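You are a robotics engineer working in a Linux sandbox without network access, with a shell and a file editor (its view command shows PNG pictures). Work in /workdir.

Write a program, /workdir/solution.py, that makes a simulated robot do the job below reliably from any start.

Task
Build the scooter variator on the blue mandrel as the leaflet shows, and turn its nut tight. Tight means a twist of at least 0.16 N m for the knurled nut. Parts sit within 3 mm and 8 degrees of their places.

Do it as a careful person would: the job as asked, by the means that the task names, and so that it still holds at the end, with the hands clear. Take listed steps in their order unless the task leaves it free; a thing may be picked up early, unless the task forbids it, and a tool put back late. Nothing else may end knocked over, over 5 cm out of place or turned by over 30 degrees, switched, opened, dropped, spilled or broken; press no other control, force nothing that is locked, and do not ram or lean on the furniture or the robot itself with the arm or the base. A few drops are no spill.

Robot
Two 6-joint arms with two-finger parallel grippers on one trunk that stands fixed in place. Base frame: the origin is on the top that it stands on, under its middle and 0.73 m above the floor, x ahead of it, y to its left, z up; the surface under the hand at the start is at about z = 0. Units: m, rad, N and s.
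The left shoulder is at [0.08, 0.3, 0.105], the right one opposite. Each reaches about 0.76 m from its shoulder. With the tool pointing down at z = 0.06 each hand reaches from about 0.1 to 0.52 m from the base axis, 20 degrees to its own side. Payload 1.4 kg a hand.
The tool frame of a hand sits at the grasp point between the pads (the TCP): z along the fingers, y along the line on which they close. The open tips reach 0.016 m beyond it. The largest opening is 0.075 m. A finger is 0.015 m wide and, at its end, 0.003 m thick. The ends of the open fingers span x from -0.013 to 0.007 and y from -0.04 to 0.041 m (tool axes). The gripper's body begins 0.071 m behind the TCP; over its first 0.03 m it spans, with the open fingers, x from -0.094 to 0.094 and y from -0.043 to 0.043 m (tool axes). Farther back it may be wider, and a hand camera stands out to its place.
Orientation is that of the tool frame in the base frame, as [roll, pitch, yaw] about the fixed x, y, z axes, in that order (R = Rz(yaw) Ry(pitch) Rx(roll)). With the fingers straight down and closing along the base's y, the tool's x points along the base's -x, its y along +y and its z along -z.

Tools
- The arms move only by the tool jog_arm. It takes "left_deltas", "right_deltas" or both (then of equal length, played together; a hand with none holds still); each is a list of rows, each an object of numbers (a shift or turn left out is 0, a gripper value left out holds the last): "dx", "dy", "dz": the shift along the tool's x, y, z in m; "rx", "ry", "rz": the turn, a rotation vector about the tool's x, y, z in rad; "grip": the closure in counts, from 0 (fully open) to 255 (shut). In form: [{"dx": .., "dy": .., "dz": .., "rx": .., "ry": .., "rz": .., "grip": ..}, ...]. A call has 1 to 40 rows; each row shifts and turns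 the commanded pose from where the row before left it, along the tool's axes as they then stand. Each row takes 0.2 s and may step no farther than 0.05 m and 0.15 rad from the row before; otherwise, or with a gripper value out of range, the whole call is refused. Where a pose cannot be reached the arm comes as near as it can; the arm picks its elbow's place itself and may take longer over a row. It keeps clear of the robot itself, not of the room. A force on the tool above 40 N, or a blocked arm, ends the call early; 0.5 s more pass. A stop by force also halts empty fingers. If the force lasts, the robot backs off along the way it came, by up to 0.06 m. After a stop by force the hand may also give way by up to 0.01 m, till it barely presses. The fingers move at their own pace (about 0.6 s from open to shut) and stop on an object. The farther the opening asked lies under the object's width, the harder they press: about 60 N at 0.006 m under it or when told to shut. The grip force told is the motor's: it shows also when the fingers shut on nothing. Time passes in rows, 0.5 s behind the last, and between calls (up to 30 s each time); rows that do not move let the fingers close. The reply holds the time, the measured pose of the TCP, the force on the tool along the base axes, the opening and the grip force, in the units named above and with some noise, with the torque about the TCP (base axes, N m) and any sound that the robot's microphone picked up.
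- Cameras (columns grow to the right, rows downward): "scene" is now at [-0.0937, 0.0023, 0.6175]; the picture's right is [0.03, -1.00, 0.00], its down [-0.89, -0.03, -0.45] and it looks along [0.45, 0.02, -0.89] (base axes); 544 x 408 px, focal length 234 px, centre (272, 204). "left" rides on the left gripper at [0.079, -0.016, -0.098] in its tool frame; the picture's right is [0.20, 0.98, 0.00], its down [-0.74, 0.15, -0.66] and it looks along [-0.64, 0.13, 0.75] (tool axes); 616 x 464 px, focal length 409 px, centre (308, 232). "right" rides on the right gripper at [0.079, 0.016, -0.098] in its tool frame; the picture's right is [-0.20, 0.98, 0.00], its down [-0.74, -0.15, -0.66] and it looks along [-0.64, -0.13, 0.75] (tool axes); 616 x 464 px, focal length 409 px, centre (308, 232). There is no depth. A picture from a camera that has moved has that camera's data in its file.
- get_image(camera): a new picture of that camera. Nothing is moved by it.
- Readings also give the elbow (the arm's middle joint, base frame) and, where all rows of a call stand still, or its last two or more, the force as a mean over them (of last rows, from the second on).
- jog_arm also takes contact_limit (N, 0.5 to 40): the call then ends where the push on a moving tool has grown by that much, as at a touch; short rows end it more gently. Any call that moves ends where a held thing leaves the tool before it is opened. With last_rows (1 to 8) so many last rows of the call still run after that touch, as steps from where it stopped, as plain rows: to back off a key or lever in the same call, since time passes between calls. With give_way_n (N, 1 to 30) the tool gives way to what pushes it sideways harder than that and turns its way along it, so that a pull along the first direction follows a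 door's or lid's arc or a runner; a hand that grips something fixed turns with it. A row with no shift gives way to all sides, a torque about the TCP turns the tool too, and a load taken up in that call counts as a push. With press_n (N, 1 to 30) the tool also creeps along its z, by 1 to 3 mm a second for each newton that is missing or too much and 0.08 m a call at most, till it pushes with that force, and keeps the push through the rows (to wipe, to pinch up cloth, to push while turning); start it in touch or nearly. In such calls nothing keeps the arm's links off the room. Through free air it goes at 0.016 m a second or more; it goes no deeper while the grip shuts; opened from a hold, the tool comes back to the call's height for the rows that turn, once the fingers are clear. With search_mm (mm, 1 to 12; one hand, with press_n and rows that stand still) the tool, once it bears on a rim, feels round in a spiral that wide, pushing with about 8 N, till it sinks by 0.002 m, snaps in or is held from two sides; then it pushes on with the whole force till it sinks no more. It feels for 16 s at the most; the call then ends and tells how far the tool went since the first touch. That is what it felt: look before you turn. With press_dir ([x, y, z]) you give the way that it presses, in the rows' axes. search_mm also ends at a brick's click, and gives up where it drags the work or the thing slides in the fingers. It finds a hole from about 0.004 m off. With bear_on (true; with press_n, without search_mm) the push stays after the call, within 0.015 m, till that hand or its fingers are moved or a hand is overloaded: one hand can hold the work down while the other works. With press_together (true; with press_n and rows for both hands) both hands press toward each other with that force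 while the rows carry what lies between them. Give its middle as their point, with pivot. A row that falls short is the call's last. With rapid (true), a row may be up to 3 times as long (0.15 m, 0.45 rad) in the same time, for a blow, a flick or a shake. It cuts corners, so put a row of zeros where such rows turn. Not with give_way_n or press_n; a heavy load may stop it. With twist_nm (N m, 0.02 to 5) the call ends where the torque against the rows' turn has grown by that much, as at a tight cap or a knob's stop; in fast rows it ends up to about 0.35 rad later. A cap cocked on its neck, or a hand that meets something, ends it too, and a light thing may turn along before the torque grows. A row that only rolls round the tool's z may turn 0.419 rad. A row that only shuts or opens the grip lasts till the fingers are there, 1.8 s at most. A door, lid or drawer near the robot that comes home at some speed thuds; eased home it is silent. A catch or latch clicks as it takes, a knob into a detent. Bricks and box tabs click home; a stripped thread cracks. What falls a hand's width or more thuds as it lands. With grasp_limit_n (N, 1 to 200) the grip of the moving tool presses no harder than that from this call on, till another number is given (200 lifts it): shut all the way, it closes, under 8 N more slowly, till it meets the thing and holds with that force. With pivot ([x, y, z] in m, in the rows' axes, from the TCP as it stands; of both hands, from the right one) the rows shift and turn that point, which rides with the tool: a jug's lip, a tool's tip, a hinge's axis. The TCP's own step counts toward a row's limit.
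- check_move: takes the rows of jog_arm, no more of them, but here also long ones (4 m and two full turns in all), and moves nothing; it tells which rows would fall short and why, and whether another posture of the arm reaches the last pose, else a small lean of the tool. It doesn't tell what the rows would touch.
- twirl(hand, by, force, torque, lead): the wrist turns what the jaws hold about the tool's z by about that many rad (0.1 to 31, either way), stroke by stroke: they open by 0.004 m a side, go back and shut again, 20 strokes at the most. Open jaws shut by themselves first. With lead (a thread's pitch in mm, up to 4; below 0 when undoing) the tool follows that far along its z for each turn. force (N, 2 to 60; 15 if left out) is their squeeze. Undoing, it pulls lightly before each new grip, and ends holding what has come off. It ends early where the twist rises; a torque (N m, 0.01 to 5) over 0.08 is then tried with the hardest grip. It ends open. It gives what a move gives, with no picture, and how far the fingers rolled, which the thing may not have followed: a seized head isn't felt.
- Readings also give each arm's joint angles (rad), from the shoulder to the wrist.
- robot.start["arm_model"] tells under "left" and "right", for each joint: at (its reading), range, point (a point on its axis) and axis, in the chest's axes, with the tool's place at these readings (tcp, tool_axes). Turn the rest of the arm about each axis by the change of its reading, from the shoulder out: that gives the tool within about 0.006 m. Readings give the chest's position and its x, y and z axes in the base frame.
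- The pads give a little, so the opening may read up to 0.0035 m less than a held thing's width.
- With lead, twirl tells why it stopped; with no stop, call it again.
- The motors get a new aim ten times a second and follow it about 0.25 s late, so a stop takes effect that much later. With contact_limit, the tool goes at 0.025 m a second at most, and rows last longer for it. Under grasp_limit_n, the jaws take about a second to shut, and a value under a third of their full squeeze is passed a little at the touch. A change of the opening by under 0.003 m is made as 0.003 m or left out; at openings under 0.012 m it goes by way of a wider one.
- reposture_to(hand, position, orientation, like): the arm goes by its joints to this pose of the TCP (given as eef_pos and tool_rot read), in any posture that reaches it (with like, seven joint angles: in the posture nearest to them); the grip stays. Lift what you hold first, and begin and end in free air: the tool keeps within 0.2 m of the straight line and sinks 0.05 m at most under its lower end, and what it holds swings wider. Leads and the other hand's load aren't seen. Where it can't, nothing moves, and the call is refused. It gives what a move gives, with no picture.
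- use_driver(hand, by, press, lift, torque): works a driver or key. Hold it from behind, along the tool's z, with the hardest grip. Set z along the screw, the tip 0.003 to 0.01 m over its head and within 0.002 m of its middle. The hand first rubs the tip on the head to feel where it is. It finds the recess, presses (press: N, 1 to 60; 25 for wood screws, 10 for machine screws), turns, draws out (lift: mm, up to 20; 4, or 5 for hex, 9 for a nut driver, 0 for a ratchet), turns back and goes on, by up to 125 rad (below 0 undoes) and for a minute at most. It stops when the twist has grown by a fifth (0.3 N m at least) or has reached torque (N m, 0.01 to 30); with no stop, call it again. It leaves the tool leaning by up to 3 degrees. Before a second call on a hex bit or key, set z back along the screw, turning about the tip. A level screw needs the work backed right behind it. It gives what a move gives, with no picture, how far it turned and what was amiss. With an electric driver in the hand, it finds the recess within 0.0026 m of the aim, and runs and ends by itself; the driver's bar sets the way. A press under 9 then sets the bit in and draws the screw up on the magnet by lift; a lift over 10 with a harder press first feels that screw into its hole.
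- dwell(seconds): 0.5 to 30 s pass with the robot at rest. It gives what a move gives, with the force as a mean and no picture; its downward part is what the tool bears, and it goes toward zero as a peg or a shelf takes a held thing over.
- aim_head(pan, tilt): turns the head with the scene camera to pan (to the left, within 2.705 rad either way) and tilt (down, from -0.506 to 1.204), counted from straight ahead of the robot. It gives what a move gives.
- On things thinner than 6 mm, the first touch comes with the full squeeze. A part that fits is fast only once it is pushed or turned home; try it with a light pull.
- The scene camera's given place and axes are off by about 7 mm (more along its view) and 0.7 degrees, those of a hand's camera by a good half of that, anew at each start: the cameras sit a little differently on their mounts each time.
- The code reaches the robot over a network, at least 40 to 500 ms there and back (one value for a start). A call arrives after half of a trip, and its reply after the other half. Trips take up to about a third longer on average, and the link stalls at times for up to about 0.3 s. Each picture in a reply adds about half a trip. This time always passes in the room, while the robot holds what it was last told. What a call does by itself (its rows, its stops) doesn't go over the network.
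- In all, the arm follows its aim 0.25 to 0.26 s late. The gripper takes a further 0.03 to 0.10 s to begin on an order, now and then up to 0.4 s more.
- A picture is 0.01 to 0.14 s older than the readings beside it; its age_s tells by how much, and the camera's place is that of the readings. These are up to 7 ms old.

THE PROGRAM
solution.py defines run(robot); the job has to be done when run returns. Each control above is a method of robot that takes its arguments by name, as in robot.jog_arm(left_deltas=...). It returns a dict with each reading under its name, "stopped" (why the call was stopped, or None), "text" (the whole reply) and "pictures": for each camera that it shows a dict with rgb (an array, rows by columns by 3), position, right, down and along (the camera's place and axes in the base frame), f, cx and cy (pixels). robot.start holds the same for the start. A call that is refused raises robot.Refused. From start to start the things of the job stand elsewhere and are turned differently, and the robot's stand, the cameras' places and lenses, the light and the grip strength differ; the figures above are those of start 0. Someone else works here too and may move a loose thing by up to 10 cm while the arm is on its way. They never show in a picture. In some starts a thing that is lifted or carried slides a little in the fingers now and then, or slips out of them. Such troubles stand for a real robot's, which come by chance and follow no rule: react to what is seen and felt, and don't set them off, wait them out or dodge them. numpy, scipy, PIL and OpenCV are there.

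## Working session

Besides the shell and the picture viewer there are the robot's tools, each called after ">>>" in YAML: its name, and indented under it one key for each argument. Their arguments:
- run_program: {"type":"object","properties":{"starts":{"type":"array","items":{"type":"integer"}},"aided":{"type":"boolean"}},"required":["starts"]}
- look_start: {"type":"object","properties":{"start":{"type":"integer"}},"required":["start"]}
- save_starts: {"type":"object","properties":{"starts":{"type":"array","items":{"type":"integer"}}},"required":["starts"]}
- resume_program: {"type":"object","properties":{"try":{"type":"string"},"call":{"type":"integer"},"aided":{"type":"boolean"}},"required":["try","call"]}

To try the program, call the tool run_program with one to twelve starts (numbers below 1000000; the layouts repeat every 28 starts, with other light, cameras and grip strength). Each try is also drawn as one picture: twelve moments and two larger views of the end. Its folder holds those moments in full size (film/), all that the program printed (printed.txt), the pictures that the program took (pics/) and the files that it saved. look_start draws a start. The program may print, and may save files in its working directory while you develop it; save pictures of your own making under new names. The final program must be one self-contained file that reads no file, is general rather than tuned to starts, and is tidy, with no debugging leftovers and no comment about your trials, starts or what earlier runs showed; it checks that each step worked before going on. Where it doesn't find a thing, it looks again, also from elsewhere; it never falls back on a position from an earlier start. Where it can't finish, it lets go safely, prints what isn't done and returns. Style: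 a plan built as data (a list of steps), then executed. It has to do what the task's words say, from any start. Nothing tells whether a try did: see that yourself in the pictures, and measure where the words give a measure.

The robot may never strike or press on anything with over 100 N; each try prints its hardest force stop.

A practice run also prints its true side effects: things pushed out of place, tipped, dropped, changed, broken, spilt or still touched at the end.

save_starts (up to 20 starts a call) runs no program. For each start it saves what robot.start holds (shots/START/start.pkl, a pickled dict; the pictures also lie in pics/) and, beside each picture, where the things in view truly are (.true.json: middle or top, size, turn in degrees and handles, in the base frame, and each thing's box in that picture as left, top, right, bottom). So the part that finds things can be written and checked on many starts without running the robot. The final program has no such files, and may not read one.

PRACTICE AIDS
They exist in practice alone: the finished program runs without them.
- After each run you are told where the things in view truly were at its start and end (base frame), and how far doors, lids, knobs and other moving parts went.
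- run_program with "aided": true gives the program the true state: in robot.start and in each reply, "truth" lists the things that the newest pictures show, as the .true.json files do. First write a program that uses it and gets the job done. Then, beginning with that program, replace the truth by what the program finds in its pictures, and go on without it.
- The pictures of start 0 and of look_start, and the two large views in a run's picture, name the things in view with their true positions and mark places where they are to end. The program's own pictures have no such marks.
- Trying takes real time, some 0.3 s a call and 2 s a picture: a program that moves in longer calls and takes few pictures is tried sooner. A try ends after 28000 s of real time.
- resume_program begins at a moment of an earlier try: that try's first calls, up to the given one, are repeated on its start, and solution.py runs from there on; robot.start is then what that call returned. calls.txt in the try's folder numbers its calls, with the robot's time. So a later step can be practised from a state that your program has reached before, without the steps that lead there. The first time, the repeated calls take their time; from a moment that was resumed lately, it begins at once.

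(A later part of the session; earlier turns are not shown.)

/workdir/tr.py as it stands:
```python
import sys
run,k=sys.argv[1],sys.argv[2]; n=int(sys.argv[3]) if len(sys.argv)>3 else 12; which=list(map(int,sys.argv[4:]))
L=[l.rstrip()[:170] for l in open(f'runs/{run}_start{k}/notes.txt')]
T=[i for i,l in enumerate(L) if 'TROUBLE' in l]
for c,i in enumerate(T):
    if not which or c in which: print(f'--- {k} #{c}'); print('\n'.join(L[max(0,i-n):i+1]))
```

```bash
cd /workdir; cat src/k_job.py src/z_plan.py
```

```text
# ---------------------------------------------------------------- knowing where things are

SEATS = {FIXED_PULLEY: 0.0333, SHIM: 0.0543, BOSS: 0.0583, SLIDING_PULLEY: 0.0543, RAMP_PLATE: 0.0873, SPACER: 0.1053,
         NUT: 0.1153}
ROLLER_SEAT, SLIDE_SEAT = Pose([0.028, 0.0075, 0.023], SIDEWAYS), Pose([0.036, 0, 0.0325])
FINE = (5, 4, 3, 2, 2, 1.5)
STACK_SEEN = 0.22


def lost(part, what):
    """Marks a part as one that has to be found again, and gives the trouble to raise."""
    part.lost, part.fitted = True, False
    return Trouble(f'the {part.kind.name} {what}')


def alike(kind, poses):
    """All the poses that look like these."""
    both = Pose.stack(poses)[:, None] @ kind.likenesses
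    return Pose(both.p.reshape(-1, 3), both.R.reshape(-1, 3, 3))


def nearest_alike(kind, poses, pose):
    """The pose that looks like one of these and differs least from the given one."""
    options = alike(kind, poses)
    best = options[np.argmin(30 * norm(options.p - pose.p) - (options.R * pose.R).sum((1, 2)))]
    return best if kind.period else best @ spin(log(best.R.T @ pose.R)[2])


class Watcher:
    """Keeps track of the loose parts, the held part and the stack on the mandrel, by the hands' cameras."""

    def __init__(self, robot):
        self.robot, self.bench = robot, Bench()
        self.arms = self.left, self.right = Arm(robot, 'left'), Arm(robot, 'right')
        self.mandrel = self.surveyed = self.middle = self.grid = None
        self.chance = np.random.default_rng(0)

    def survey(self):
        """Calibrates the arms, finds all the parts and maps the rest of the bench."""
        self.bench, self.mandrel = Bench(), None
        guess = mandrel_side([self.robot.start['pictures']['scene']])
        for arm in self.arms:
            arm.rise()
            arm.grip(WIDEST)
            find_fingers(arm, [self.robot.start['pictures'][arm.name], arm.picture()])
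            arm.grip(0)
            arm.park(unknown_bench(guess or 0.0))
        if cached(self): return  #DEV
        self.middle = mandrel_side([self.robot.start['pictures']['scene'],
                                    self.robot.get_image(camera='scene')['pictures']['scene']]) or 0.2
        self.grid = Grid((-0.05, self.middle - 0.45), (0.72, 0.85), 2 * MM)
        views, self.bench.clutter = [], unknown_bench(self.middle)
        for arm in self.arms:
            own = self.tour(arm, survey_stops(arm, self.middle, self.bench.clutter))
            arm.bench_tint = bench_tint(own, self.middle) if own else None
            for view in own:
                view.bench_tint = arm.bench_tint
            views += own
        dump('survey', (self.arms, views, self.middle))  #DEV
        matches = matched_features(views)
        calibrate(self.arms, views, matches)
        self.bench.take_stock(views, self.grid)
        calibrate(self.arms, views, np.r_[matches, self.bench.matched_parts(views)])
        self.bench.update(views, self.grid)
        views += self.look_for_missing()
        self.bench.add_rack(views, self.grid)
        self.bench.map_clutter(views, Grid((-0.1, self.middle - 0.55), (0.8, 1.05), 6 * MM),
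                               leaflets(feature_points(views, matches), self.middle))
        self.bench.clutter = np.r_[self.bench.clutter, beyond_survey(self.middle)]
        dump('cache', (self.arms, self.bench, self.middle))  #DEV
        self.begin_stack()
        self.find_stack()

    def begin_stack(self):
        self.mandrel, = self.bench.all(MANDREL)
        self.mandrel.pose = self.surveyed = Pose(self.mandrel.pose.p * [1, 1, 0])
        self.mandrel.fitted = True

    def stack(self):
        return [part for part in self.bench.parts if part.fitted]

    def riders(self):
        """The parts that move with the mandrel: those of the stack, and any that are caught on it."""
        return [part for part in self.bench.parts if part.fitted or part.aloft]

    def stack_shape(self):
        return Group([(part.kind.shape, self.mandrel.pose.inv() @ part.pose) for part in self.stack()])

    def move_stack(self, pose, *along):
        move = pose @ self.mandrel.pose.inv()
        for part in {*self.riders(), *along}:
            part.pose = move @ part.pose

    def seats(self, kind):
        """The places on the stack that are still free for this kind."""
        if kind in SEATS:
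            outward = bearing(self.surveyed.p - self.left.base)
            yaws = {FIXED_PULLEY: (0, 12 * DEG), SLIDING_PULLEY: (outward, outward + np.pi),
                    RAMP_PLATE: [pulley.pose.yaw for pulley in self.bench.all(SLIDING_PULLEY)]}.get(kind, (0,))
            return [self.mandrel.pose @ Pose(SEATS[kind] * UP, rot_z(yaw - self.mandrel.pose.yaw)) for yaw in yaws]
        pulley, = self.bench.all(SLIDING_PULLEY)
        seats = ([pulley.pose @ spin(angle * DEG) @ ROLLER_SEAT for angle in range(30, 360, 60)] if kind is ROLLER else
                 [pulley.pose @ spin(angle * DEG) @ SLIDE_SEAT for angle in range(0, 360, 120)])
        return [seat for seat in seats
                if all(norm(seat(kind.shape.middle) - part.middle) > 10 * MM for part in self.bench.all(kind, True))]

    def caught(self, kind):
        """The parts of this kind that are caught above a free seat, each with that seat."""
        return [(part, seat) for part in self.bench.all(kind) for seat in self.seats(kind)
                if part.aloft and not part.lost and norm((seat(kind.shape.middle) - part.middle)[:2]) < 10 * MM]

    def above(self, pose, height):
        return pose.shifted(height * self.mandrel.pose.R[:, 2])

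    # ------------------------------------------------ close looks

    def see_part(self, part, view, turns=None):
        """Corrects a loose part's pose from a close picture."""
        kind, shape, screens = part.kind, part.kind.shape, self.bench.screens(part)
        level = part.pose if part.aloft else kind.settled(part.pose).raised(part.support())
        if turns is None:
            round_on_top = kind is FIXED_PULLEY or not kind.period and abs(level.R[2, 2]) > 0.5
            turns = np.array([0] if round_on_top else [0, -1, 1]) * min(12 * DEG, 3 * MM / shape.radius)
        free = freedom((3, 3, 2), (0.5, 0.5, 10 * (len(turns) > 1)))
        for reach, rises in ((7 * MM, (0, -4, 4)), (16 * MM, (0, -4, 4, -8, 8))):
            poses = [level.turned(turn, part.middle).raised(rise * MM) for rise in rises for turn in turns]
            found = locate(shape, poses, [view], reach, free, screens, count=6)
            if found.score > 0.48:
                break
        show('part', view, part, found, screens)  #DEV
        if found.score * fade(colour_share(kind, found.pose, [view]), -0.5, 0.2) < 0.35:
            raise lost(part, 'is not in its place')
        part.pose, part.lost = found.pose, False

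    def see_fins(self, part):
        """Finds how the fixed pulley is turned; its fins show only from the side."""
        stop = close_view(self.left, part.middle, (60, 54, 48), 0, self.bench.obstacles())
        for view in self.tour(self.left, [stop], False):
            self.see_part(part, view, np.arange(-12, 12, 1.5) * DEG)

    def see_hold(self, arm, view, first=False):
        """Corrects the pose of the held part in the hand, where the picture shows enough of it."""
        part, shape, screens = arm.held, arm.held.kind.shape, self.bench.screens(arm.held)
        part.pose = guess = view.tool @ arm.in_hand
        if len(visible_edges(shape, guess, view, screens)[0]) < 0.72 * len(visible_edges(shape, guess, view, ())[0]):
            return
        swings = part.kind.period or abs(arm.in_hand.R[1, 2]) < 0.7
        free = freedom((1.5, 0.3, 1.5), (1.5, 5 * bool(swings), 1.5), view.tool.R)
        found = fit(shape, guess, [view], free, screens, FINE)
        if first or found.score < 0.8 * part.score:
            poses = [nudge_about(guess, np.r_[0, 0, 0, view.tool.R[:, 1] * turn * DEG], view.tool(TIPS))
                     for turn in ((0, -5, 5, -10, 10, -16, 16, -24, 24) if swings else (0,))]
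            other = locate(shape, poses, [view], 7 * MM, free, screens, view.tool.R.T[::2], reaches=FINE)
            found = other if other.score > max(1.1 * found.score, 0.85 * part.score) else found
        show('hold', view, part, found, screens, guess)  #DEV
        if found.score > 0.3:
            part.pose, part.score, arm.in_hand = found.pose, found.score, view.tool.inv() @ found.pose

    def see_stack(self, view, before=None):
        """Moves the mandrel and all that is on it to where this picture has them; a part may be before them."""
        base, group, turning = self.mandrel.pose, self.stack_shape(), bool(self.bench.all(SLIDING_PULLEY, True))
        screens, guess = [(before.kind.shape, before.pose)] if before else [], self.surveyed @ spin(base.yaw)
        free, fits = freedom((2, 2, 1.5), (0.6, 0.6, 3 * turning)), []
        for reach, turns in ((5 * MM, (-3, 0, 3)), (15 * MM, range(-12, 13, 3))):
            poses = [(base @ spin(turn * DEG)).raised(rise * MM) for turn in (turns if turning else (0,))
                     for rise in (0, -2.5, 2.5)]
            fits += [locate(group, poses, [view], reach, free, screens, axes, guess=guess)
                     for axes in (LEVEL, view.camera.R.T[:2])[:1 + (view.camera.R[2, 2] > -0.5)]]
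            found = max(fits, key=lambda one: one.score)
            if found.score > 0.38:
                break
        show('stack', view, group, found, screens, guess)  #DEV
        if found.score < STACK_SEEN:
            raise Trouble('the mandrel is not seen')
        moved = (found.pose(group.middle) - guess(group.middle)) * [1, 1, 0]
        self.surveyed = self.surveyed.shifted(moved * (0.3 if norm(moved) < 5 * MM else 1))
        self.move_stack(found.pose, *[before] * (before is not None and before is not view.arm.held))
        if self.bench.all(RAMP_PLATE, True):
            self.see_play(view)

    def see_play(self, view):
        """Finds how the ramp plate and the sliding pulley are turned, within the play that they have to one another."""
        (ramp,), (pulley,) = self.bench.all(RAMP_PLATE), self.bench.all(SLIDING_PULLEY)
        plain, play = (0.45, 1.5 * DEG) if self.bench.all(SLIDE, True) else (0.3, 8 * DEG)
        for part in (pulley, ramp):
            found = fit(part.kind.shape, part.pose, [view], freedom((0.2, 0.2, 0.3), (0, 0, 3), part.pose.R),
                        self.bench.screens(part), (6, 4, 3, 2, 2, 1.5))
            note('  yaw', part.kind.name, round(found.score, 2), (found.pose - part.pose)[5:] / DEG)  #DEV
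            if found.score > plain:
                part.pose = part.pose @ spin(log(part.pose.R.T @ found.pose.R)[2])
        askew = wrap(pulley.pose.yaw - ramp.pose.yaw, RAMP_PLATE.period)
        pulley.pose = pulley.pose @ spin(np.clip(askew, -play, play) - askew)

    def see_seated(self, part, view):
        """Makes sure that the part sits where it was put, and counts it to the stack."""
        kind = part.kind
        if not kind.large:
            part.pose = nearest_alike(kind, self.seats(kind), part.pose)
        part.fitted = kind.large
        self.see_stack(view, None if kind.large else part)
        screens = self.bench.screens(part)
        found = fit(kind.shape, part.pose, [view], freedom((1, 1, 2), (2, 2, 3)), screens, (6, 4, 3, 2, 2, 1.5))
        show('seated', view, part, found, screens)  #DEV
        if found.score < 0.3 or norm(found.pose(kind.shape.middle) - part.middle) > 2.5 * MM:
            raise lost(part, 'is not seen in its seat')
        part.fitted, part.lost, part.aloft = True, False, False

    def see_nut(self, view):
        """How high over its seat the nut is on the shaft."""
        nut, = self.bench.all(NUT)
        nut.fitted, nut.lost = False, True
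        self.see_stack(view, nut)
        seat, screens = self.seats(NUT)[0], self.bench.screens(nut)
        found = locate(NUT.shape, [self.above(seat, height * MM) for height in range(-2, 18, 2)], [view], 0.6 * MM,
                       freedom((0.3, 0.3, 3), (1, 1, 0)), screens)
        show('nut', view, nut, found, screens, seat)  #DEV
        if found.score < 0.3:
            raise lost(nut, 'is not on the shaft')
        nut.pose, nut.fitted, nut.lost = found.pose, True, False
        return (found.pose.p - seat.p)[2]

    # ------------------------------------------------ looking again

    def tour(self, arm, stops, park=True):
        """Pictures from those of the stops that the arm gets to."""
        views, stops, obstacles = [], [q for q in stops if q is not None], self.bench.obstacles(arm.held)
        while stops:
            try:
                arm.travel(stops.pop(int(np.argmin([abs(q - arm.q).max() for q in stops]))), obstacles)
                views.append(arm.look())
            except Trouble as trouble:
                print(f'A view is left out: {trouble}.')
        if park:
            arm.park(obstacles)
        return views

    def look_round(self, place):
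        """Pictures of the bench round a place, by the hand that is nearer to it."""
        arm = self.right if place[1] < -0.1 and self.right.bench_tint is not None else self.left
        if arm is self.right:
            self.left.park(self.bench.obstacles())
        stops = [steep_view(arm, np.r_[place[:2] + shift, 0], roll, self.bench.obstacles(), 0.3)
                 for shift, roll in zip(ring(0.05, 3, bearing(place - arm.base)), (0, -100, 100))]
        self.bench.update(self.tour(arm, stops, arm is self.right), self.grid)

    def look_for_missing(self):
        """Looks all over the bench, from ever new sides, till no part is missing; gives the pictures."""
        views = []
        for shift in ring(0.035, 3):
            if self.bench.missing():
                self.left.park(self.bench.obstacles())
                for arm in self.arms:
                    if arm.bench_tint is not None:
                        views += self.tour(arm, bench_stops(arm, self.middle, self.bench.obstacles(), shift))
                self.bench.update(views, self.grid)
        if self.bench.missing():
            raise Trouble('not found: ' + ', '.join(kind.name for kind in self.bench.missing()))
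        return views

    def search_stack(self, view):
        """Tells whether the picture shows the stack anywhere near its place, turned in any way, and moves it there."""
        group, level = self.stack_shape(), self.surveyed @ spin(self.mandrel.pose.yaw)
        places = [level.shifted([*xy, 0]) for xy in itertools.product(np.linspace(-0.1, 0.1, 9), repeat=2)]
        rough = locate(group, places, [view], 14 * MM, freedom((8, 8, 1), (0, 0, 0))).pose
        turns = range(-60, 60, 3) if self.bench.all(SLIDING_PULLEY, True) else (0,)
        found = locate(group, [rough @ spin(turn * DEG) for turn in turns], [view], 3 * MM,
                       freedom((2, 2, 1.5), (0.6, 0.6, 3 * (len(turns) > 1))))
        show('search', view, group, found, (), self.mandrel.pose)  #DEV
        if found.score < STACK_SEEN:
            return False
        self.move_stack(found.pose)
        self.surveyed = Pose(found.pose(group.middle) * [1, 1, 0])
        return True

    def find_stack(self):
        """Finds the stack from high above, also if it has been moved."""
        for shift, roll in zip([(0, 0), *ring(0.06, 3)], (0, 100, -100, 0)):
            stop = steep_view(self.left, self.surveyed.p + [*shift, 0], roll, self.bench.obstacles(), 0.42)
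            if any(self.search_stack(view) for view in self.tour(self.left, [stop], False)):
                return
        print('The mandrel is not seen from above.')

    def stack_views(self):
        """Close pictures of the stack from three sides, which are made to agree on where it is."""
        self.find_stack()
        stops = [close_view(self.left, self.mandrel.pose(0.09 * UP), tilts, side + self.chance.uniform(-25, 25),
                            self.bench.obstacles())
                 for tilts, side in (((35, 45, 25), -70), ((10, 20, 30), 0), ((35, 45, 25), 70))]
        sights = []
        for view in self.tour(self.left, stops, False):
            try:
                self.see_stack(view)
                sights.append((view, self.mandrel.pose))
            except Trouble as trouble:
                print(f'A view is left out: {trouble}.')
        for view, pose in sights:
            view.place(self.mandrel.pose @ pose.inv() @ view.tool)
        return [view for view, _ in sights]

    def find_on_stack(self, part, views):
        """Tells whether a lost part lies in a seat, or is caught above one."""
        kind, screens = part.kind, self.bench.screens(part)
        taken = [seat for other, seat in self.caught(kind) if other is not part]
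        seats = [seat @ spin(turn) for seat in self.seats(kind) if all(norm(seat.p - other.p) > MM for other in taken)
                 for turn in (np.arange(0, kind.period, 4 * DEG) if kind.large else (0,))]
        found = locate(kind.shape, seats, views, 0.6 * MM, freedom((1, 1, 2), (3, 3, 3)), screens, count=5)
        heights = np.arange(2.5 * MM, (SHAFT_TOP - SEATS[kind] if kind in SEATS else 16 * MM) + MM, 2.5 * MM)
        leans, reach, turn = ((0, -25, 25, -50, 50), 5 * MM, 10) if kind is ROLLER else ((0,), 0.6 * MM, 3)
        poses = [self.above(seat @ kind.centred(rot_x(lean * DEG)).shifted(kind.shape.middle), height)
                 for seat in seats for lean in leans for height in heights]
        aloft = locate(kind.shape, poses, views, reach, freedom((1, 1, 2), (turn,) * 3), screens, count=5)
        found = aloft if aloft.score > 1.2 * found.score else found
        show('again', views[0], part, found, screens)  #DEV
        if found.score * fade(colour_share(kind, found.pose, views), -0.1, 0.35) < 0.35:
            return False
        seat = nearest_alike(kind, seats, found.pose)
        off, askew = found.pose(kind.shape.middle) - seat(kind.shape.middle), norm((found.pose - seat)[3:])
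        part.fitted = kind is NUT or max(norm(off[:2]), off[2]) < 2.8 * MM and askew < 8 * DEG
        part.pose = seat if part.fitted and kind not in SEATS else found.pose
        part.aloft, part.staged, part.lost = not part.fitted, True, False
        return True
# ---------------------------------------------------------------- the plan

Step = namedtuple('Step', 'name action arguments')
ATTEMPTS = 8

PLAN = [
    Step('find the parts', Builder.survey, ()),
    Step('make room round the mandrel', Builder.make_room, ()),
    Step('put on the fixed pulley', Builder.put_on, (FIXED_PULLEY,)),
    Step('put on the shim', Builder.put_on, (SHIM,)),
    Step('put on the boss', Builder.put_on, (BOSS,)),
    Step('make room round the stack', Builder.make_room, ()),
    Step('put on the sliding pulley', Builder.put_on, (SLIDING_PULLEY,)),
    *(Step(f'put in roller {number} of 6', Builder.put_on, (ROLLER, number)) for number in range(1, 7)),
    Step('check the rollers', Builder.inspect, (ROLLER,)),
    Step('put on the ramp plate', Builder.put_on, (RAMP_PLATE,)),
    Step('true up the ramp plate', Builder.true_up_ramp, ()),
    *(Step(f'put on slide {number} of 3', Builder.put_on, (SLIDE, number)) for number in range(1, 4)),
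    Step('put on the spacer', Builder.put_on, (SPACER,)),
    Step('start the nut', Builder.start_nut, ()),
    Step('turn the nut tight', Builder.tighten, ()),
]


def carry_out(builder, step):
    """Tries a step, and again after each trouble; tells whether it got done."""
    for attempt in range(ATTEMPTS):
        try:
            if attempt:
                builder.recover()
            step.action(builder, *step.arguments)
            return True
        except (Trouble, builder.robot.Refused) as trouble:
            print(f'{step.name}: {trouble}.')
            note('TROUBLE', trouble)  #DEV
    return False


def run(robot):
    builder, outcome = Builder(robot), 'The variator is built and its nut is tight.'
    for number, step in enumerate(PLAN):
        builder = checkpoint(builder, number)  #DEV
        if builder is None: return  #DEV
        if number < builder.first: continue  #DEV
        if not carry_out(builder, step):
            outcome = 'Not done: ' + '; '.join(rest.name for rest in PLAN[number:]) + '.'
            break
    builder.clear_hands()
    print(outcome)
```

```bash
cd /workdir; cat src/m_build.py
```

```text
# ---------------------------------------------------------------- building

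THREAD_LEAD = 1.75 * MM / (2 * np.pi)
PULLEY_HANDLES = grips(4, (40, 0, 44), (0, 1, 0), -UP, (20, 0, 40, -20, -40), (3,)) + [
    grip for side in (1, -1) for grip in grips(4, (-44.2, 0, 28), (side, 0, 0), -UP, (20, 0, 40), (2,), 0.2)]
POST_ABOVE_SEAT = 14.5 * MM
RIMS = {FIXED_PULLEY: SHAFT_TOP - 9 * MM, SLIDING_PULLEY: SEATS[BOSS] + BOSS.shape.height}
ASIDES = [(0, 0), *ring(1.3 * MM, 4), *ring(2.6 * MM, 6, 0.5)]
HELD_UP = 3.3 * MM
TIGHT_TWIST = 0.25


class Builder(Handler):
    """Puts the parts on the mandrel and turns the nut."""

    def goal(self, kind):
        seats = self.seats(kind)
        if kind not in SEATS:
            seats = [seat for _, seat in self.caught(kind)[:1]] or seats
            return Goal(alike(kind, seats), 33 * MM, 5 * MM if kind is ROLLER else 3 * MM)
        lift = SHAFT_TOP + 8 * MM - SEATS[kind]
        if kind is NUT:
            return Goal(Pose.stack([seats[0] @ spin(bearing(seats[0].p - self.left.base) + 35 * DEG - seats[0].yaw)]), lift)
        return Goal(alike(kind, seats), lift, lift / 3)

    def fetch(self, kind):
        """Brings a part of this kind over the stack; tells how to put it on its seat."""
        arm, goals = self.left, [self.goal(kind)]
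        if not arm.held:
            if kind is FIXED_PULLEY:
                self.see_fins(self.bench.all(kind)[0])
            part, plan = self.prepare(kind, goals[0])
            goals.insert(0, narrowed(goals[0], plan.place.part))
            note('plan', kind.name, kind.grips.index(plan.grip), round(plan.cost, 2), plan.place.spare, arm.joints(plan.pick.tool), arm.joints(plan.place.tool))  #DEV
            if kind.large:
                arm.grip(plan.grip.width + OPENING)
                self.travel(arm, plan.place.tool.raised(goals[0].lift + 4 * MM))
                arm.settle(plan.place.tool.raised(goals[0].lift), tries=1, anew=True)
                self.see_stack(arm.look())
            self.pick(arm, part, plan)
        place = self.place_for_held(arm, *goals, goals[-1]._replace(drop=goals[-1].drop + 4 * MM))
        arm.mishaps.append(place.tool)
        self.travel(arm, place.tool.raised(goals[0].lift + 4 * MM), stay_above=True)
        arm.way_out = [arm.pose()]
        return place

    def aim(self, arm, place, lift, within, aside=(0, 0)):
        """Brings the held part over its seat or so many mm aside, by pictures that show both; tells how to put it there."""
        part, kind, tool = arm.held, arm.held.kind, place.tool
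        for attempt in range(7):
            view, wanted = arm.look(), tool @ arm.in_hand
            self.see_hold(arm, view)
            if not kind.large:
                self.see_stack(view, part)
            seat = nearest_alike(kind, self.seats(kind), wanted)
            tool, over = seat @ arm.in_hand.inv(), self.above(seat.shifted(seat.R[:, :2] @ aside * MM), lift)
            error = (over(kind.shape.middle) - part.middle) @ rot_z(-arm.side * arm.q[0])
            askew = norm((seat - part.pose)[3:])
            note('aim', error * 1e3, round(askew / DEG, 1))  #DEV
            if attempt and (abs(error) < (*within, 2.5 * MM)).all() and askew < 2 * DEG:
                break
            if attempt == 0:
                arm.go_straight((over @ arm.in_hand.inv()).raised(5 * MM))
            arm.settle(over @ arm.in_hand.inv(), within, arm.in_hand(kind.shape.middle), anew=attempt == 0)
        else:
            if norm(error[:2]) > 3 * MM:
                raise Trouble(f'the {kind.name} does not come over its seat')
        better = plan_place(arm, arm.hold(), narrowed(self.goal(kind), seat), self.bench.obstacles(part))
        return better if better.tool else place._replace(tool=tool, part=seat)

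    def sink(self, arm, tool, height):
        """Lowers the tool to a height over this pose; tells by how much it is held up."""
        arm.go_straight(self.above(tool, height), 4 * MM)
        note('sink', round(height * 1e3), (arm.pose() - self.above(tool, height)) * 1e3, _R.last['left_contact_force'])  #DEV
        return (arm.pose().p - self.above(tool, height).p)[2]

    def wiggle_down(self, arm, tool, height):
        """Lowers the held ring to a height, wiggling it for as long as that helps; tells by how much it is held up."""
        before, short = np.inf, self.sink(arm, tool, height)
        while HELD_UP < short < before - MM:
            press = self.above(tool, max(height - 2 * MM, height + short - 7 * MM))
            arm.follow([arm.joints(press.shifted([*xy, 0])) for xy in [*ring(4 * MM, 10), (0, 0)]])
            before, short = short, self.sink(arm, tool, height)
        return short

    def lower(self, arm, tool, heights):
        """Lowers the held ring down the shaft through these heights; where it sticks, it starts anew, a little aside."""
        for height in heights:
            asides, aim = list(ASIDES), tool
            while (short := self.wiggle_down(arm, aim, height)) > HELD_UP:
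                if not asides:
                    raise Trouble(f'the {arm.held.kind.name} does not go down the shaft')
                aim = tool.shifted([*asides.pop(0), 0])
                arm.go_straight(self.above(aim, height + short + 9 * MM), 4 * MM)
                arm.settle(self.above(aim, height + short + 4 * MM), (0.7 * MM, 0.7 * MM), tries=3, learn=0)
            tool = aim.shifted((arm.pose().p - self.above(aim, height).p) * [0.5, 0.5, 0])

    def thread(self, arm, place):
        """Takes the held ring down the shaft to its seat."""
        top = RIMS.get(arm.held.kind, SHAFT_TOP) - SEATS[arm.held.kind]
        place = self.aim(arm, place, top + 5 * MM, (0.9 * MM, 0.8 * MM))
        self.lower(arm, place.tool, [*np.arange(top - 7 * MM, place.spare + 3 * MM, -10 * MM), place.spare])
        return place

    def nest(self, arm, place):
        """Lowers the held roller into its pocket."""
        for height in np.array([1.5, 1.5, 2.5, 3.5, 5]) * MM:
            place = self.aim(arm, place, 18 * MM, (0.8 * MM, 0.6 * MM))
            if self.sink(arm, place.tool, min(place.spare, height)) < 3 * MM:
                return place
            arm.go_straight(self.above(place.tool, 22 * MM), 6 * MM)
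        raise Trouble('the roller does not go into its pocket')

    def stroke_in(self, arm, roller):
        """Strokes a roller that leans in its pocket with the shut fingers, from its low end to its high one."""
        place = plan_place(arm, ROLLER.grips[0], self.goal(ROLLER), self.bench.obstacles(roller))
        if not place.tool:
            raise lost(roller, 'is caught out of reach')
        on_pulley = self.mandrel.pose.inv() @ place.tool @ Pose([0, 0, -9 * MM])
        uphill = unit(roller.pose.R[:, 2] * roller.pose.R[2, 2] * [1, 1, 0])
        arm.grip(0)
        self.travel(arm, self.above(self.mandrel.pose @ on_pulley, 25 * MM))
        for attempt in range(2):
            arm.settle(self.above(self.mandrel.pose @ on_pulley, 15 * MM).shifted(-5 * MM * uphill), anew=attempt == 0)
            self.see_stack(arm.look(), roller)
        tool = self.mandrel.pose @ on_pulley
        arm.way_out = [self.above(tool, 20 * MM)]
        self.sink(arm, tool.shifted(-5 * MM * uphill), -1 * MM)
        self.sink(arm, tool.shifted(7 * MM * uphill), -2 * MM)
        arm.go_straight(arm.way_out.pop())
        self.see_seated(roller, arm.look())

    def straddle(self, arm, place):
        """Lowers the held slide over its post, leans it on the post and lets it down into the notch."""
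        for entrance in ((-2, 0), (-3.5, 0), (-3, 1.5), (-3, -1.5), (-1, 0)):
            place = self.aim(arm, place, POST_ABOVE_SEAT + 3 * MM, (0.8 * MM, 0.7 * MM), entrance)
            tool, level = place.tool, place.part.R[:, :2] * MM
            if self.sink(arm, tool.shifted(level @ entrance), POST_ABOVE_SEAT - 5 * MM) < 2.5 * MM:
                for lean in ((2.5, 0), (4, 1.5), (4, -1.5), (1, 0)):
                    leaning = tool.shifted(level @ np.add(lean, (0, entrance[1])))
                    arm.go_straight(self.above(leaning, POST_ABOVE_SEAT - 4 * MM), 2 * MM)
                    if self.sink(arm, leaning, place.spare) + place.spare / 2 < HELD_UP:
                        return place
            if CFG.get('peek'): self.see_hold(arm, arm.look())  #DEV
            arm.go_straight(arm.pose().raised(12 * MM), 6 * MM)
        raise Trouble('the slide does not go onto its post')

    def put_on(self, kind, count=1):
        """Takes parts of this kind to their seats till so many are on the stack."""
        arm = self.left
        while len(self.bench.all(kind, True)) < count:
            if kind not in SEATS:
                self.bring_seat_in_reach(kind)
            leaning = [part for part, _ in self.caught(kind)[:1] if kind is ROLLER and abs(part.pose.R[2, 2]) > 0.15]
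            if leaning:
                self.stroke_in(arm, *leaning)
                continue
            place = {ROLLER: self.nest, SLIDE: self.straddle}.get(kind, self.thread)(arm, self.fetch(kind))
            part = arm.held
            part.pose, way_out = place.part, arm.way_out
            self.let_go(arm, 20 * MM)
            if kind is not FIXED_PULLEY:
                arm.way_out = way_out
            self.see_seated(part, arm.look())
            arm.mishaps = []
            arm.go_straight(arm.pose().raised(max(self.goal(kind).lift - 20 * MM if kind in SEATS else 0, 15 * MM)), 14 * MM)
            arm.way_out = []

    def inspect(self, kind):
        """Looks at all the parts of this kind from several sides, and puts anew any that is not in its seat."""
        for _ in range(3):
            self.put_on(kind, KIT[kind])
            views = self.stack_views()
            for part in self.bench.all(kind) if views else ():
                part.fitted = False
                if not self.find_on_stack(part, views):
                    raise lost(part, 'has left its seat')
            if not self.bench.all(kind, False):
                return
        raise Trouble(f'a {kind.name} does not stay in its seat')

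    # ------------------------------------------------ turning things on the shaft

    def turned(self, pose, turn, lead=0.0):
        """The pose, taken round the shaft (clockwise from above if turn > 0) and down the thread."""
        base = self.mandrel.pose
        return base @ Pose(-turn * lead * UP, rot_z(-turn)) @ base.inv() @ pose

    def stroke(self, tool, turn, lead=0.0, step=0.1):
        """The joint readings, as far as the arm has them, that take the tool round the shaft."""
        angles = np.linspace(0, turn, int(abs(turn) / step) + 2)[1:]
        path = self.left.joints(Pose.stack([self.turned(tool, angle, lead) for angle in angles]))
        return list(path[:np.argmax(np.r_[self.left.leeway(path), -1] < 0.02)])

    def turning_hold(self, part, choices, turn):
        """The best hold on a part of the stack from which the hand can turn it so far; its tool is None if there is none."""
        def judge(tool):
            return crowding(min(self.left.clearance(self.left.joints(self.turned(tool, share * turn).raised(lift)),
                                                    choices[0].width + OPENING, obstacles if share == 0 else others)
                                for share in (0, 0.5, 1) for lift in (0, 20 * MM))), 0.0

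        obstacles, others = self.bench.obstacles(), self.bench.obstacles(*self.turning_parts())
        poses = alike(part.kind, [part.pose])
        tools = Pose.stack([poses[k] @ grip.tool for grip in choices for k in range(len(poses.p))])
        costs = np.max([strain(self.left, self.turned(tools, share * turn), (0, 25 * MM * UP))
                        for share in np.linspace(0, 1, 5)], 0)
        return best_hold(self.left, costs + np.repeat([grip.cost for grip in choices], len(poses.p)), tools, judge, 3.0)

    def turning_parts(self):
        return [part for part in self.riders() if part.kind in (SLIDING_PULLEY, ROLLER, RAMP_PLATE, SLIDE)]

    def turn(self, part, choices, turn, along):
        """Turns a part of the stack, and some others along with it; tells whether the arm has a way to."""
        arm, hold = self.left, self.turning_hold(part, choices, turn)
        if not hold.tool:
            return False
        on_part, arm.width = part.pose.inv() @ hold.tool, choices[0].width
        arm.grip(arm.width + OPENING)
        self.travel(arm, self.above(hold.tool, 25 * MM))
        arm.settle(self.above(hold.tool, 20 * MM), anew=True)
        self.see_stack(arm.look())
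        tool = part.pose @ on_part
        arm.way_out = [self.above(tool, 25 * MM)]
        arm.go_straight(tool, 6 * MM)
        arm.settle(tool, tries=2, learn=0.1)
        arm.grip(0, grasp_limit_n=15)
        arm.way_out = [self.above(self.turned(tool, turn), 25 * MM)]
        arm.follow(self.stroke(arm.pose(), turn))
        arm.grip(arm.width + LET_GO, grasp_limit_n=200)
        for other in along:
            other.pose = self.turned(other.pose, turn)
        arm.go_straight(arm.way_out.pop())
        self.see_stack(arm.look())
        return True

    def bring_seat_in_reach(self, kind):
        """Turns the sliding pulley, by a post, its wall or the ramp plate, till the arm reaches a free seat well."""
        def awkwardness(turn):
            goal = self.goal(kind)
            around = np.concatenate([others] + [self.turned(part.pose, turn)(part.kind.shape.skin) for part in along])
            return plainest_place(self.left, kind, goal._replace(poses=self.turned(goal.poses, turn)), around).cost

        along = self.turning_parts()
        others = nearby(self.bench.obstacles(*along), self.surveyed.p)
        handle, = self.bench.all(RAMP_PLATE, True) or self.bench.all(SLIDING_PULLEY)
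        if kind is SLIDE and not self.bench.all(SLIDE, True) or (now := awkwardness(0)) < (1.2 if kind is ROLLER else 0.9):
            return
        cost, rest = min((awkwardness(turn * DEG) + abs(turn) / 600, turn) for turn in range(-150, 181, 30))
        note('turn', rest, now, cost)  #DEV
        for stroke in (90, 90, 60, 60, 60, 30, 30, 30) if cost < now - 0.1 else ():
            turn = np.clip(rest, -stroke, stroke)
            if turn and self.turn(handle, PULLEY_HANDLES if kind is ROLLER else RAMP_PLATE.grips, turn * DEG, along):
                rest -= turn

    def true_up_ramp(self):
        """Turns the ramp plate till the posts stand in the middle of its notches."""
        (ramp,), (pulley,) = self.bench.all(RAMP_PLATE), self.bench.all(SLIDING_PULLEY)
        for _ in range(4):
            askew = wrap(ramp.pose.yaw - pulley.pose.yaw, RAMP_PLATE.period)
            note('ramp askew', askew / DEG)  #DEV
            if abs(askew) < 1.3 * DEG or not self.turn(ramp, RAMP_PLATE.grips, askew, [ramp]):
                break

    def start_nut(self):
        """Sets the nut on the thread and turns it in by a stroke."""
        arm = self.left
        if self.bench.all(NUT, True):
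            return
        place = self.aim(arm, self.fetch(NUT), SHAFT_TOP + 5 * MM - SEATS[NUT], (0.8 * MM, 0.7 * MM))
        self.lower(arm, place.tool, [10 * MM])
        path = self.stroke(self.above(place.tool, 6 * MM), 100 * DEG, THREAD_LEAD)
        arm.follow(path)
        arm.go_straight(arm.pose().raised(0.5 * MM))
        arm.held.pose = arm.pose() @ arm.in_hand
        self.let_go(arm, 20 * MM, [arm.joints(arm.pose(q).raised(4 * MM)) for q in path[::-2]])
        self.see_nut(arm.look())
        arm.mishaps = []

    def turn_nut(self, tool, turn, squeeze):
        """One stroke on the nut, and the way back; tells whether the twist of a tight nut stopped it."""
        arm, path = self.left, self.stroke(tool, turn, THREAD_LEAD, 0.08)
        arm.way_out = [self.above(tool, 25 * MM)]
        arm.settle(tool, (1.5 * MM, 1.5 * MM), tries=2, learn=0)
        arm.grip(0, grasp_limit_n=squeeze)
        if not arm.is_holding():
            raise Trouble('the nut was missed')
        reply = arm.follow(path, twist_nm=TIGHT_TWIST)
        done = int(np.argmin([abs(q - arm.q).max() for q in path]))
        note('stroke', done, len(path), round(arm.gap * 1e3, 1), (arm.pose() - arm.pose(path[done])) * 1e3, reply['left_ft_torque'], reply['left_grasp_force'], reply['stopped'])  #DEV
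        arm.grip(arm.width + 16 * MM, grasp_limit_n=200)
        arm.follow(path[:done:2][::-1] + [arm.joints(tool)])
        arm.anchor()
        return bool(reply['stopped'])

    def tighten(self):
        """Turns the nut down, stroke by stroke, till it is in its seat and has twice stopped the hand by its twist."""
        self.start_nut()
        arm, (nut,) = self.left, self.bench.all(NUT)
        for turn in np.array([140, 110, 80, 50]) * DEG:
            hold = self.turning_hold(nut, NUT.grips, turn)
            if hold.tool:
                break
        else:
            raise Trouble('the nut is out of reach')
        on_axis, arm.width, stops = Pose(nut.pose.p).inv() @ hold.tool, NUT.grips[0].width, 0
        squeeze = 30
        arm.grip(arm.width + 16 * MM)
        self.travel(arm, self.above(hold.tool, 20 * MM))
        arm.go_straight(self.above(hold.tool, 3 * MM))
        for _ in range(int(60 / turn)):
            height = self.see_nut(arm.look())
            stopped = self.turn_nut(Pose(nut.pose.p) @ on_axis, turn, squeeze)
            stops = stops + 1 if stopped and height < 1.2 * MM else 0
            squeeze = min(squeeze + 6 * (height < 0.5 * MM and not stopped), 60)
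            if stops == 2:
                return
        raise Trouble('the nut does not get tight')
```

```bash
cd /workdir; grep -n "" runs/027_start129/notes.txt | sed -n '/===== 21/,$p' | grep -v "stack\|yaw" | cut -c1-200 | awk 'NR<8 || NR>30' | head -70; python tr.py 027 162 7 | cut -c1-190
```

```text
483:[959 1348] ===== 21 turn the nut tight
487:[967 1358] nut nut 0.57 380 [-0.5 -0.6 11.9 -0.4  0.7 -0. ]
488:[969 1370] stroke 30 31 30.6 [ -1.2  -2.4   0.  -10.6   5.2   1.1] [0.01, -0.11, 0.12] 27.0 None
492:[973 1380] nut nut 0.57 380 [ 0.6 -0.1  9.9  0.2  1.1  0. ]
493:[975 1395] stroke 30 31 31.2 [ 0.7 -0.8  0.3 -8.1  0.9  5.7] [0.03, -0.06, 0.13] 28.2 None
497:[979 1404] nut nut 0.56 380 [0.9 0.3 8.8 0.8 0.5 0. ]
498:[981 1418] stroke 30 31 31.1 [ 0.7  0.3 -0.3 -1.3  0.  11.2] [0.05, 0.12, 0.11] 26.8 None
558:[1053 1689] stroke 30 31 30.4 [ -0.8  -2.2  -0.3 -10.    8.4  18.7] [0.08, -0.11, 0.38] 25.6 None
562:[1057 1698] nut nut 0.57 380 [-0.1 -0.7  1.5 -0.3  0.6  0. ]
563:[1059 1703] stroke 0 31 31.1 [  1.6   1.1  -1.   -1.9 -10.8  -2.7] [0.0, -0.02, -0.24] 26.5 stopped in row 3 (left hand): the torque grew by the amount asked; the commanded pose is now the measure
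567:[1063 1706] nut nut 0.58 379 [-0.1 -0.6  1.4 -0.2  0.9  0. ]
568:[1066 1713] stroke 0 31 30.8 [  1.5   1.    0.2  -2.2 -15.5 -10.8] [-0.04, -0.05, -0.22] 26.6 stopped in row 3 (left hand): the torque grew by the amount asked; the commanded pose is now the measu
572:[1070 1716] nut nut 0.57 379 [-0.3 -0.8  1.5 -0.5  0.8  0. ]
573:[1074 1724] stroke 0 31 30.7 [  0.7   0.2  -0.4  -7.4 -11.7  39.6] [0.0, -0.1, -0.16] 27.9 stopped in row 3 (left hand): the torque grew by the amount asked; the commanded pose is now the measured
577:[1078 1727] nut nut 0.58 379 [0.6 0.4 0.6 0.6 0.2 0. ]
578:[1081 1733] stroke 0 31 30.6 [  1.7   0.8  -0.   -4.8 -11.9  40.2] [-0.03, 0.0, -0.13] 27.8 stopped in row 3 (left hand): the torque grew by the amount asked; the commanded pose is now the measure
582:[1085 1736] nut nut 0.57 379 [-0.3 -0.7  1.6 -0.4  0.6  0. ]
583:[1088 1742] stroke 0 31 30.6 [  2.3   0.8  -0.7  -9.5 -16.6  37.9] [0.07, 0.04, -0.23] 28.8 stopped in row 3 (left hand): the torque grew by the amount asked; the commanded pose is now the measure
587:[1092 1745] nut nut 0.58 379 [-0.2 -0.6  1.5 -0.2  1.1  0. ]
588:[1096 1753] stroke 0 31 30.7 [  0.8   0.5  -1.   -1.  -10.8  41.4] [-0.04, -0.03, -0.2] 29.0 stopped in row 3 (left hand): the torque grew by the amount asked; the commanded pose is now the measur
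592:[1100 1756] nut nut 0.57 379 [ 0.7  0.3  0.6  0.8  0.2 -0. ]
593:[1104 1763] stroke 0 31 30.7 [  0.5   0.7   0.   -9.5 -10.1  41.4] [0.0, -0.02, -0.2] 29.2 stopped in row 3 (left hand): the torque grew by the amount asked; the commanded pose is now the measured
597:[1108 1766] nut nut 0.59 379 [-0.2 -0.7  1.6 -0.2  0.9 -0. ]
598:[1111 1772] stroke 0 31 30.6 [  1.4   0.5  -0.1  -6.7 -14.3  33.2] [0.0, -0.02, -0.3] 29.0 stopped in row 3 (left hand): the torque grew by the amount asked; the commanded pose is now the measured
602:[1115 1775] nut nut 0.58 379 [0.6 0.3 0.5 0.8 0.1 0. ]
603:[1119 1783] stroke 0 31 30.6 [  0.9   0.    0.7 -12.4  -9.4  32.9] [0.03, -0.04, -0.3] 28.6 stopped in row 3 (left hand): the torque grew by the amount asked; the commanded pose is now the measure
604:[1122 1786] TROUBLE the nut does not get tight
605:[1131 1797] search  0.56 1689 [-0.9 -1.5  0.8 -0.5 -0.2  0.6]
618:[1150 1831] nut nut 0.58 381 [-0.3 -0.8  1.4 -0.4  0.6 -0. ]
619:[1153 1837] stroke 0 31 30.7 [  0.6   0.9  -0.9  -6.2 -13.   44.5] [-0.08, -0.13, -0.13] 28.7 stopped in row 3 (left hand): the torque grew by the amount asked; the commanded pose is now the measu
623:[1157 1840] nut nut 0.58 379 [-0.2 -0.7  1.3 -0.2  1.  -0. ]
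624:[1160 1846] stroke 0 31 30.7 [ -0.2  -0.1  -0.5 -10.6 -13.3  49.3] [-0.05, -0.07, -0.14] 27.6 stopped in row 3 (left hand): the torque grew by the amount asked; the commanded pose is now the measu
628:[1164 1849] nut nut 0.57 381 [-0.2 -0.8  1.4 -0.3  0.7 -0. ]
629:[1168 1856] stroke 0 31 30.7 [  0.4   0.2   0.  -11.8 -15.   47.7] [-0.03, -0.07, -0.17] 29.0 stopped in row 3 (left hand): the torque grew by the amount asked; the commanded pose is now the measu
633:[1172 1860] nut nut 0.56 381 [-0.2 -0.8  1.4 -0.3  0.7  0. ]
634:[1176 1867] stroke 0 31 30.6 [  0.4   0.5  -0.6  -9.8 -11.2  49.1] [-0.1, -0.07, -0.14] 27.9 stopped in row 3 (left hand): the torque grew by the amount asked; the commanded pose is now the measur
638:[1180 1870] nut nut 0.56 379 [-0.3 -0.9  1.5 -0.4  0.5  0. ]
639:[1184 1878] stroke 0 31 30.5 [  1.4   0.8   0.4  -9.5 -17.9  37.6] [-0.02, -0.03, -0.29] 28.0 stopped in row 3 (left hand): the torque grew by the amount asked; the commanded pose is now the measu
643:[1188 1880] nut nut 0.56 381 [-0.2 -0.8  1.4 -0.4  0.6  0. ]
644:[1192 1888] stroke 0 31 30.7 [  0.5   0.4   0.6  -2.9 -15.9  42.7] [-0.1, -0.09, -0.13] 27.7 stopped in row 3 (left hand): the torque grew by the amount asked; the commanded pose is now the measur
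648:[1196 1891] nut nut 0.57 379 [ 0.6  0.3  0.4  0.8  0.3 -0. ]
649:[1200 1898] stroke 0 31 30.6 [  1.7   0.    0.4 -10.9 -20.6  36.5] [0.04, 0.06, -0.16] 28.2 stopped in row 3 (left hand): the torque grew by the amount asked; the commanded pose is now the measure
653:[1204 1902] nut nut 0.58 379 [-0.2 -0.7  1.3 -0.3  0.9  0. ]
654:[1207 1908] stroke 0 31 30.6 [  1.5   1.3  -0.1  -7.4 -16.2  36.6] [-0.05, 0.0, -0.3] 27.5 stopped in row 3 (left hand): the torque grew by the amount asked; the commanded pose is now the measured
658:[1211 1911] nut nut 0.58 379 [ 0.6  0.4  0.4  0.8  0.2 -0. ]
659:[1215 1918] stroke 0 31 30.5 [  1.3   0.6  -0.3  -7.7 -14.   41.9] [-0.08, 0.01, -0.23] 27.5 stopped in row 3 (left hand): the torque grew by the amount asked; the commanded pose is now the measur
663:[1219 1921] nut nut 0.56 381 [-0.2 -0.9  1.4 -0.4  0.7  0. ]
664:[1222 1927] stroke 0 31 30.5 [  2.    1.5  -0.3  -3.5 -19.5  36.6] [-0.04, 0.0, -0.15] 27.8 stopped in row 3 (left hand): the torque grew by the amount asked; the commanded pose is now the measure
668:[1226 1930] nut nut 0.59 380 [-0.2 -0.7  1.2 -0.2  0.9  0. ]
669:[1230 1937] stroke 0 31 30.7 [  0.9   0.5  -1.  -10.4  -7.   37.9] [-0.08, -0.1, -0.13] 28.2 stopped in row 3 (left hand): the torque grew by the amount asked; the commanded pose is now the measur
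673:[1234 1940] nut nut 0.57 379 [-0.2 -0.7  1.3 -0.3  0.9  0. ]
674:[1237 1946] stroke 0 31 30.6 [  0.7   0.1  -1.6  -6.5 -10.8  40. ] [-0.06, -0.02, -0.22] 28.6 stopped in row 3 (left hand): the torque grew by the amount asked; the commanded pose is now the measu
678:[1241 1949] nut nut 0.57 380 [-0.3 -0.9  1.5 -0.4  0.6  0. ]
679:[1245 1956] stroke 0 31 30.6 [  1.1   0.3  -0.5  -3.7 -16.5  39.4] [-0.09, -0.07, -0.2] 28.2 stopped in row 3 (left hand): the torque grew by the amount asked; the commanded pose is now the measur
683:[1249 1959] nut nut 0.59 379 [-0.2 -0.6  1.3 -0.2  0.9 -0. ]
684:[1253 1966] stroke 0 31 30.6 [  0.5  -0.1   0.7 -10.4 -10.1  42.2] [-0.1, -0.04, -0.2] 28.1 stopped in row 3 (left hand): the torque grew by the amount asked; the commanded pose is now the measure
688:[1257 1969] nut nut 0.56 379 [-0.2 -0.8  1.4 -0.4  0.5 -0. ]
689:[1261 1976] stroke 0 31 30.6 [  0.9   0.3   0.4  -7.9 -17.   40.2] [-0.06, -0.11, -0.22] 27.4 stopped in row 3 (left hand): the torque grew by the amount asked; the commanded pose is now the measu
693:[1265 1979] nut nut 0.56 380 [-0.2 -0.8  1.3 -0.3  0.8 -0. ]
694:[1269 1986] stroke 0 31 30.6 [  0.8   0.3  -0.3  -7.6 -14.2  41.9] [-0.07, -0.13, -0.14] 28.0 stopped in row 3 (left hand): the torque grew by the amount asked; the commanded pose is now the measu
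698:[1273 1990] nut nut 0.58 379 [ 0.7  0.2  0.5  0.7 -0.1 -0. ]
699:[1277 1997] stroke 0 31 30.6 [ 0.9 -0.5 -0.3 -5.2 -9.5 36.7] [-0.07, -0.02, -0.27] 27.0 stopped in row 3 (left hand): the torque grew by the amount asked; the commanded pose is now the measured on
703:[1281 2000] nut nut 0.57 379 [-0.2 -0.8  1.4 -0.3  0.7  0. ]
704:[1285 2007] stroke 0 31 30.5 [  1.4   0.    2.2  -6.2 -17.6  35.5] [-0.01, -0.03, -0.25] 27.6 stopped in row 3 (left hand): the torque grew by the amount asked; the commanded pose is now the measu
708:[1289 2010] nut nut 0.58 379 [-0.1 -0.8  1.2 -0.3  0.7 -0. ]
709:[1292 2016] stroke 0 31 30.5 [  1.8   0.9  -0.2  -6.4 -12.4  33.6] [-0.04, -0.03, -0.32] 26.7 stopped in row 3 (left hand): the torque grew by the amount asked; the commanded pose is now the measu
713:[1296 2019] nut nut 0.58 379 [0.6 0.1 0.2 0.9 0.5 0. ]
714:[1300 2026] stroke 0 31 30.7 [  0.6  -0.2  -0.5  -9.7 -10.9  36.1] [-0.07, -0.09, -0.23] 28.8 stopped in row 3 (left hand): the torque grew by the amount asked; the commanded pose is now the measu
718:[1304 2030] nut nut 0.56 379 [0.6 0.  0.3 0.6 0.2 0. ]
719:[1308 2037] stroke 0 31 30.5 [  2.    1.2   0.9  -2.9 -20.2  29.6] [-0.03, -0.02, -0.16] 26.8 stopped in row 3 (left hand): the torque grew by the amount asked; the commanded pose is now the measu
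--- 162 #0
[464 601] stack  0.51 989 [-0.3 -0.4 -0.1  0.1  0.5 -0.1]
[464 601] aim [ 0.1 -2.7  0.7] 0.3
[466 604] stack  0.48 1011 [-0.2 -0.2  0.1  0.2  0.6  0. ]
[466 604] aim [-0.  -0.4  0.6] 0.2
[467 606] sink 0 [ 0.4 -0.5  0.8 -1.3 -6.1 -0.6] [10.6, -7.6, 4.1]
[470 610] stack  0.52 925 [ 0.2  0.8 -0.2  0.3  0.9 -0. ]
[470 610] seated roller 0.41 19 [-0.4  0.1 -1.3  0.5 -0.1 -0.4]
[470 610] TROUBLE the left arm cannot reach
--- 162 #1
[464 601] aim [ 0.1 -2.7  0.7] 0.3
[466 604] stack  0.48 1011 [-0.2 -0.2  0.1  0.2  0.6  0. ]
[466 604] aim [-0.  -0.4  0.6] 0.2
[467 606] sink 0 [ 0.4 -0.5  0.8 -1.3 -6.1 -0.6] [10.6, -7.6, 4.1]
[470 610] stack  0.52 925 [ 0.2  0.8 -0.2  0.3  0.9 -0. ]
[470 610] seated roller 0.41 19 [-0.4  0.1 -1.3  0.5 -0.1 -0.4]
[470 610] TROUBLE the left arm cannot reach
[474 614] TROUBLE the left arm stopped: out of reach
--- 162 #2
[520 675] stack  0.51 1018 [-0.4 -1.4  0.3 -0.3  0.6 -0.2]
[520 675] aim [ 1.1 -2.2 -0.3] 0.2
[523 679] stack  0.51 977 [-0.6 -1.  -0.1 -0.4  0.6 -0. ]
[523 679] aim [-0.6  0.3 -0.8] 0.2
[524 682] sink 0 [ 1.  -0.1  0.9 -1.6  1.7 -2.8] [10.5, -9.1, 3.7]
[527 686] stack  0.5 985 [ 0.2 -0.  -0.2 -0.5  1.  -1.3]
[527 686] seated roller 0.54 33 [-0.2  0.1 -0.6 -0.1  0.3  1.6]
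[527 686] TROUBLE the left arm cannot reach
--- 162 #3
[520 675] aim [ 1.1 -2.2 -0.3] 0.2
[523 679] stack  0.51 977 [-0.6 -1.  -0.1 -0.4  0.6 -0. ]
[523 679] aim [-0.6  0.3 -0.8] 0.2
[524 682] sink 0 [ 1.  -0.1  0.9 -1.6  1.7 -2.8] [10.5, -9.1, 3.7]
[527 686] stack  0.5 985 [ 0.2 -0.  -0.2 -0.5  1.  -1.3]
[527 686] seated roller 0.54 33 [-0.2  0.1 -0.6 -0.1  0.3  1.6]
[527 686] TROUBLE the left arm cannot reach
[531 690] TROUBLE the left arm stopped: out of reach
--- 162 #4
[860 1194] sink 0 [-1.4  1.2  0.8  2.5  6.5 -1.5] [8.2, -8.2, 3.6]
[863 1197] stack  0.56 271 [ 0.4  0.6 -1.1  0.   1.1  1.4]
[863 1197]   yaw sliding pulley 0.17 [0.4]
[863 1197]   yaw ramp plate 0.56 [-2.6]
[863 1197] seated slide 0.63 145 [ 0.1 -0.7  1.1  1.  -1.5 -1.9]
[864 1199] ===== 18 put on slide 3 of 3
[864 1199] turn -90 3.0 0.44149782537800963
[983 1201] TROUBLE the left arm finds no free way
```

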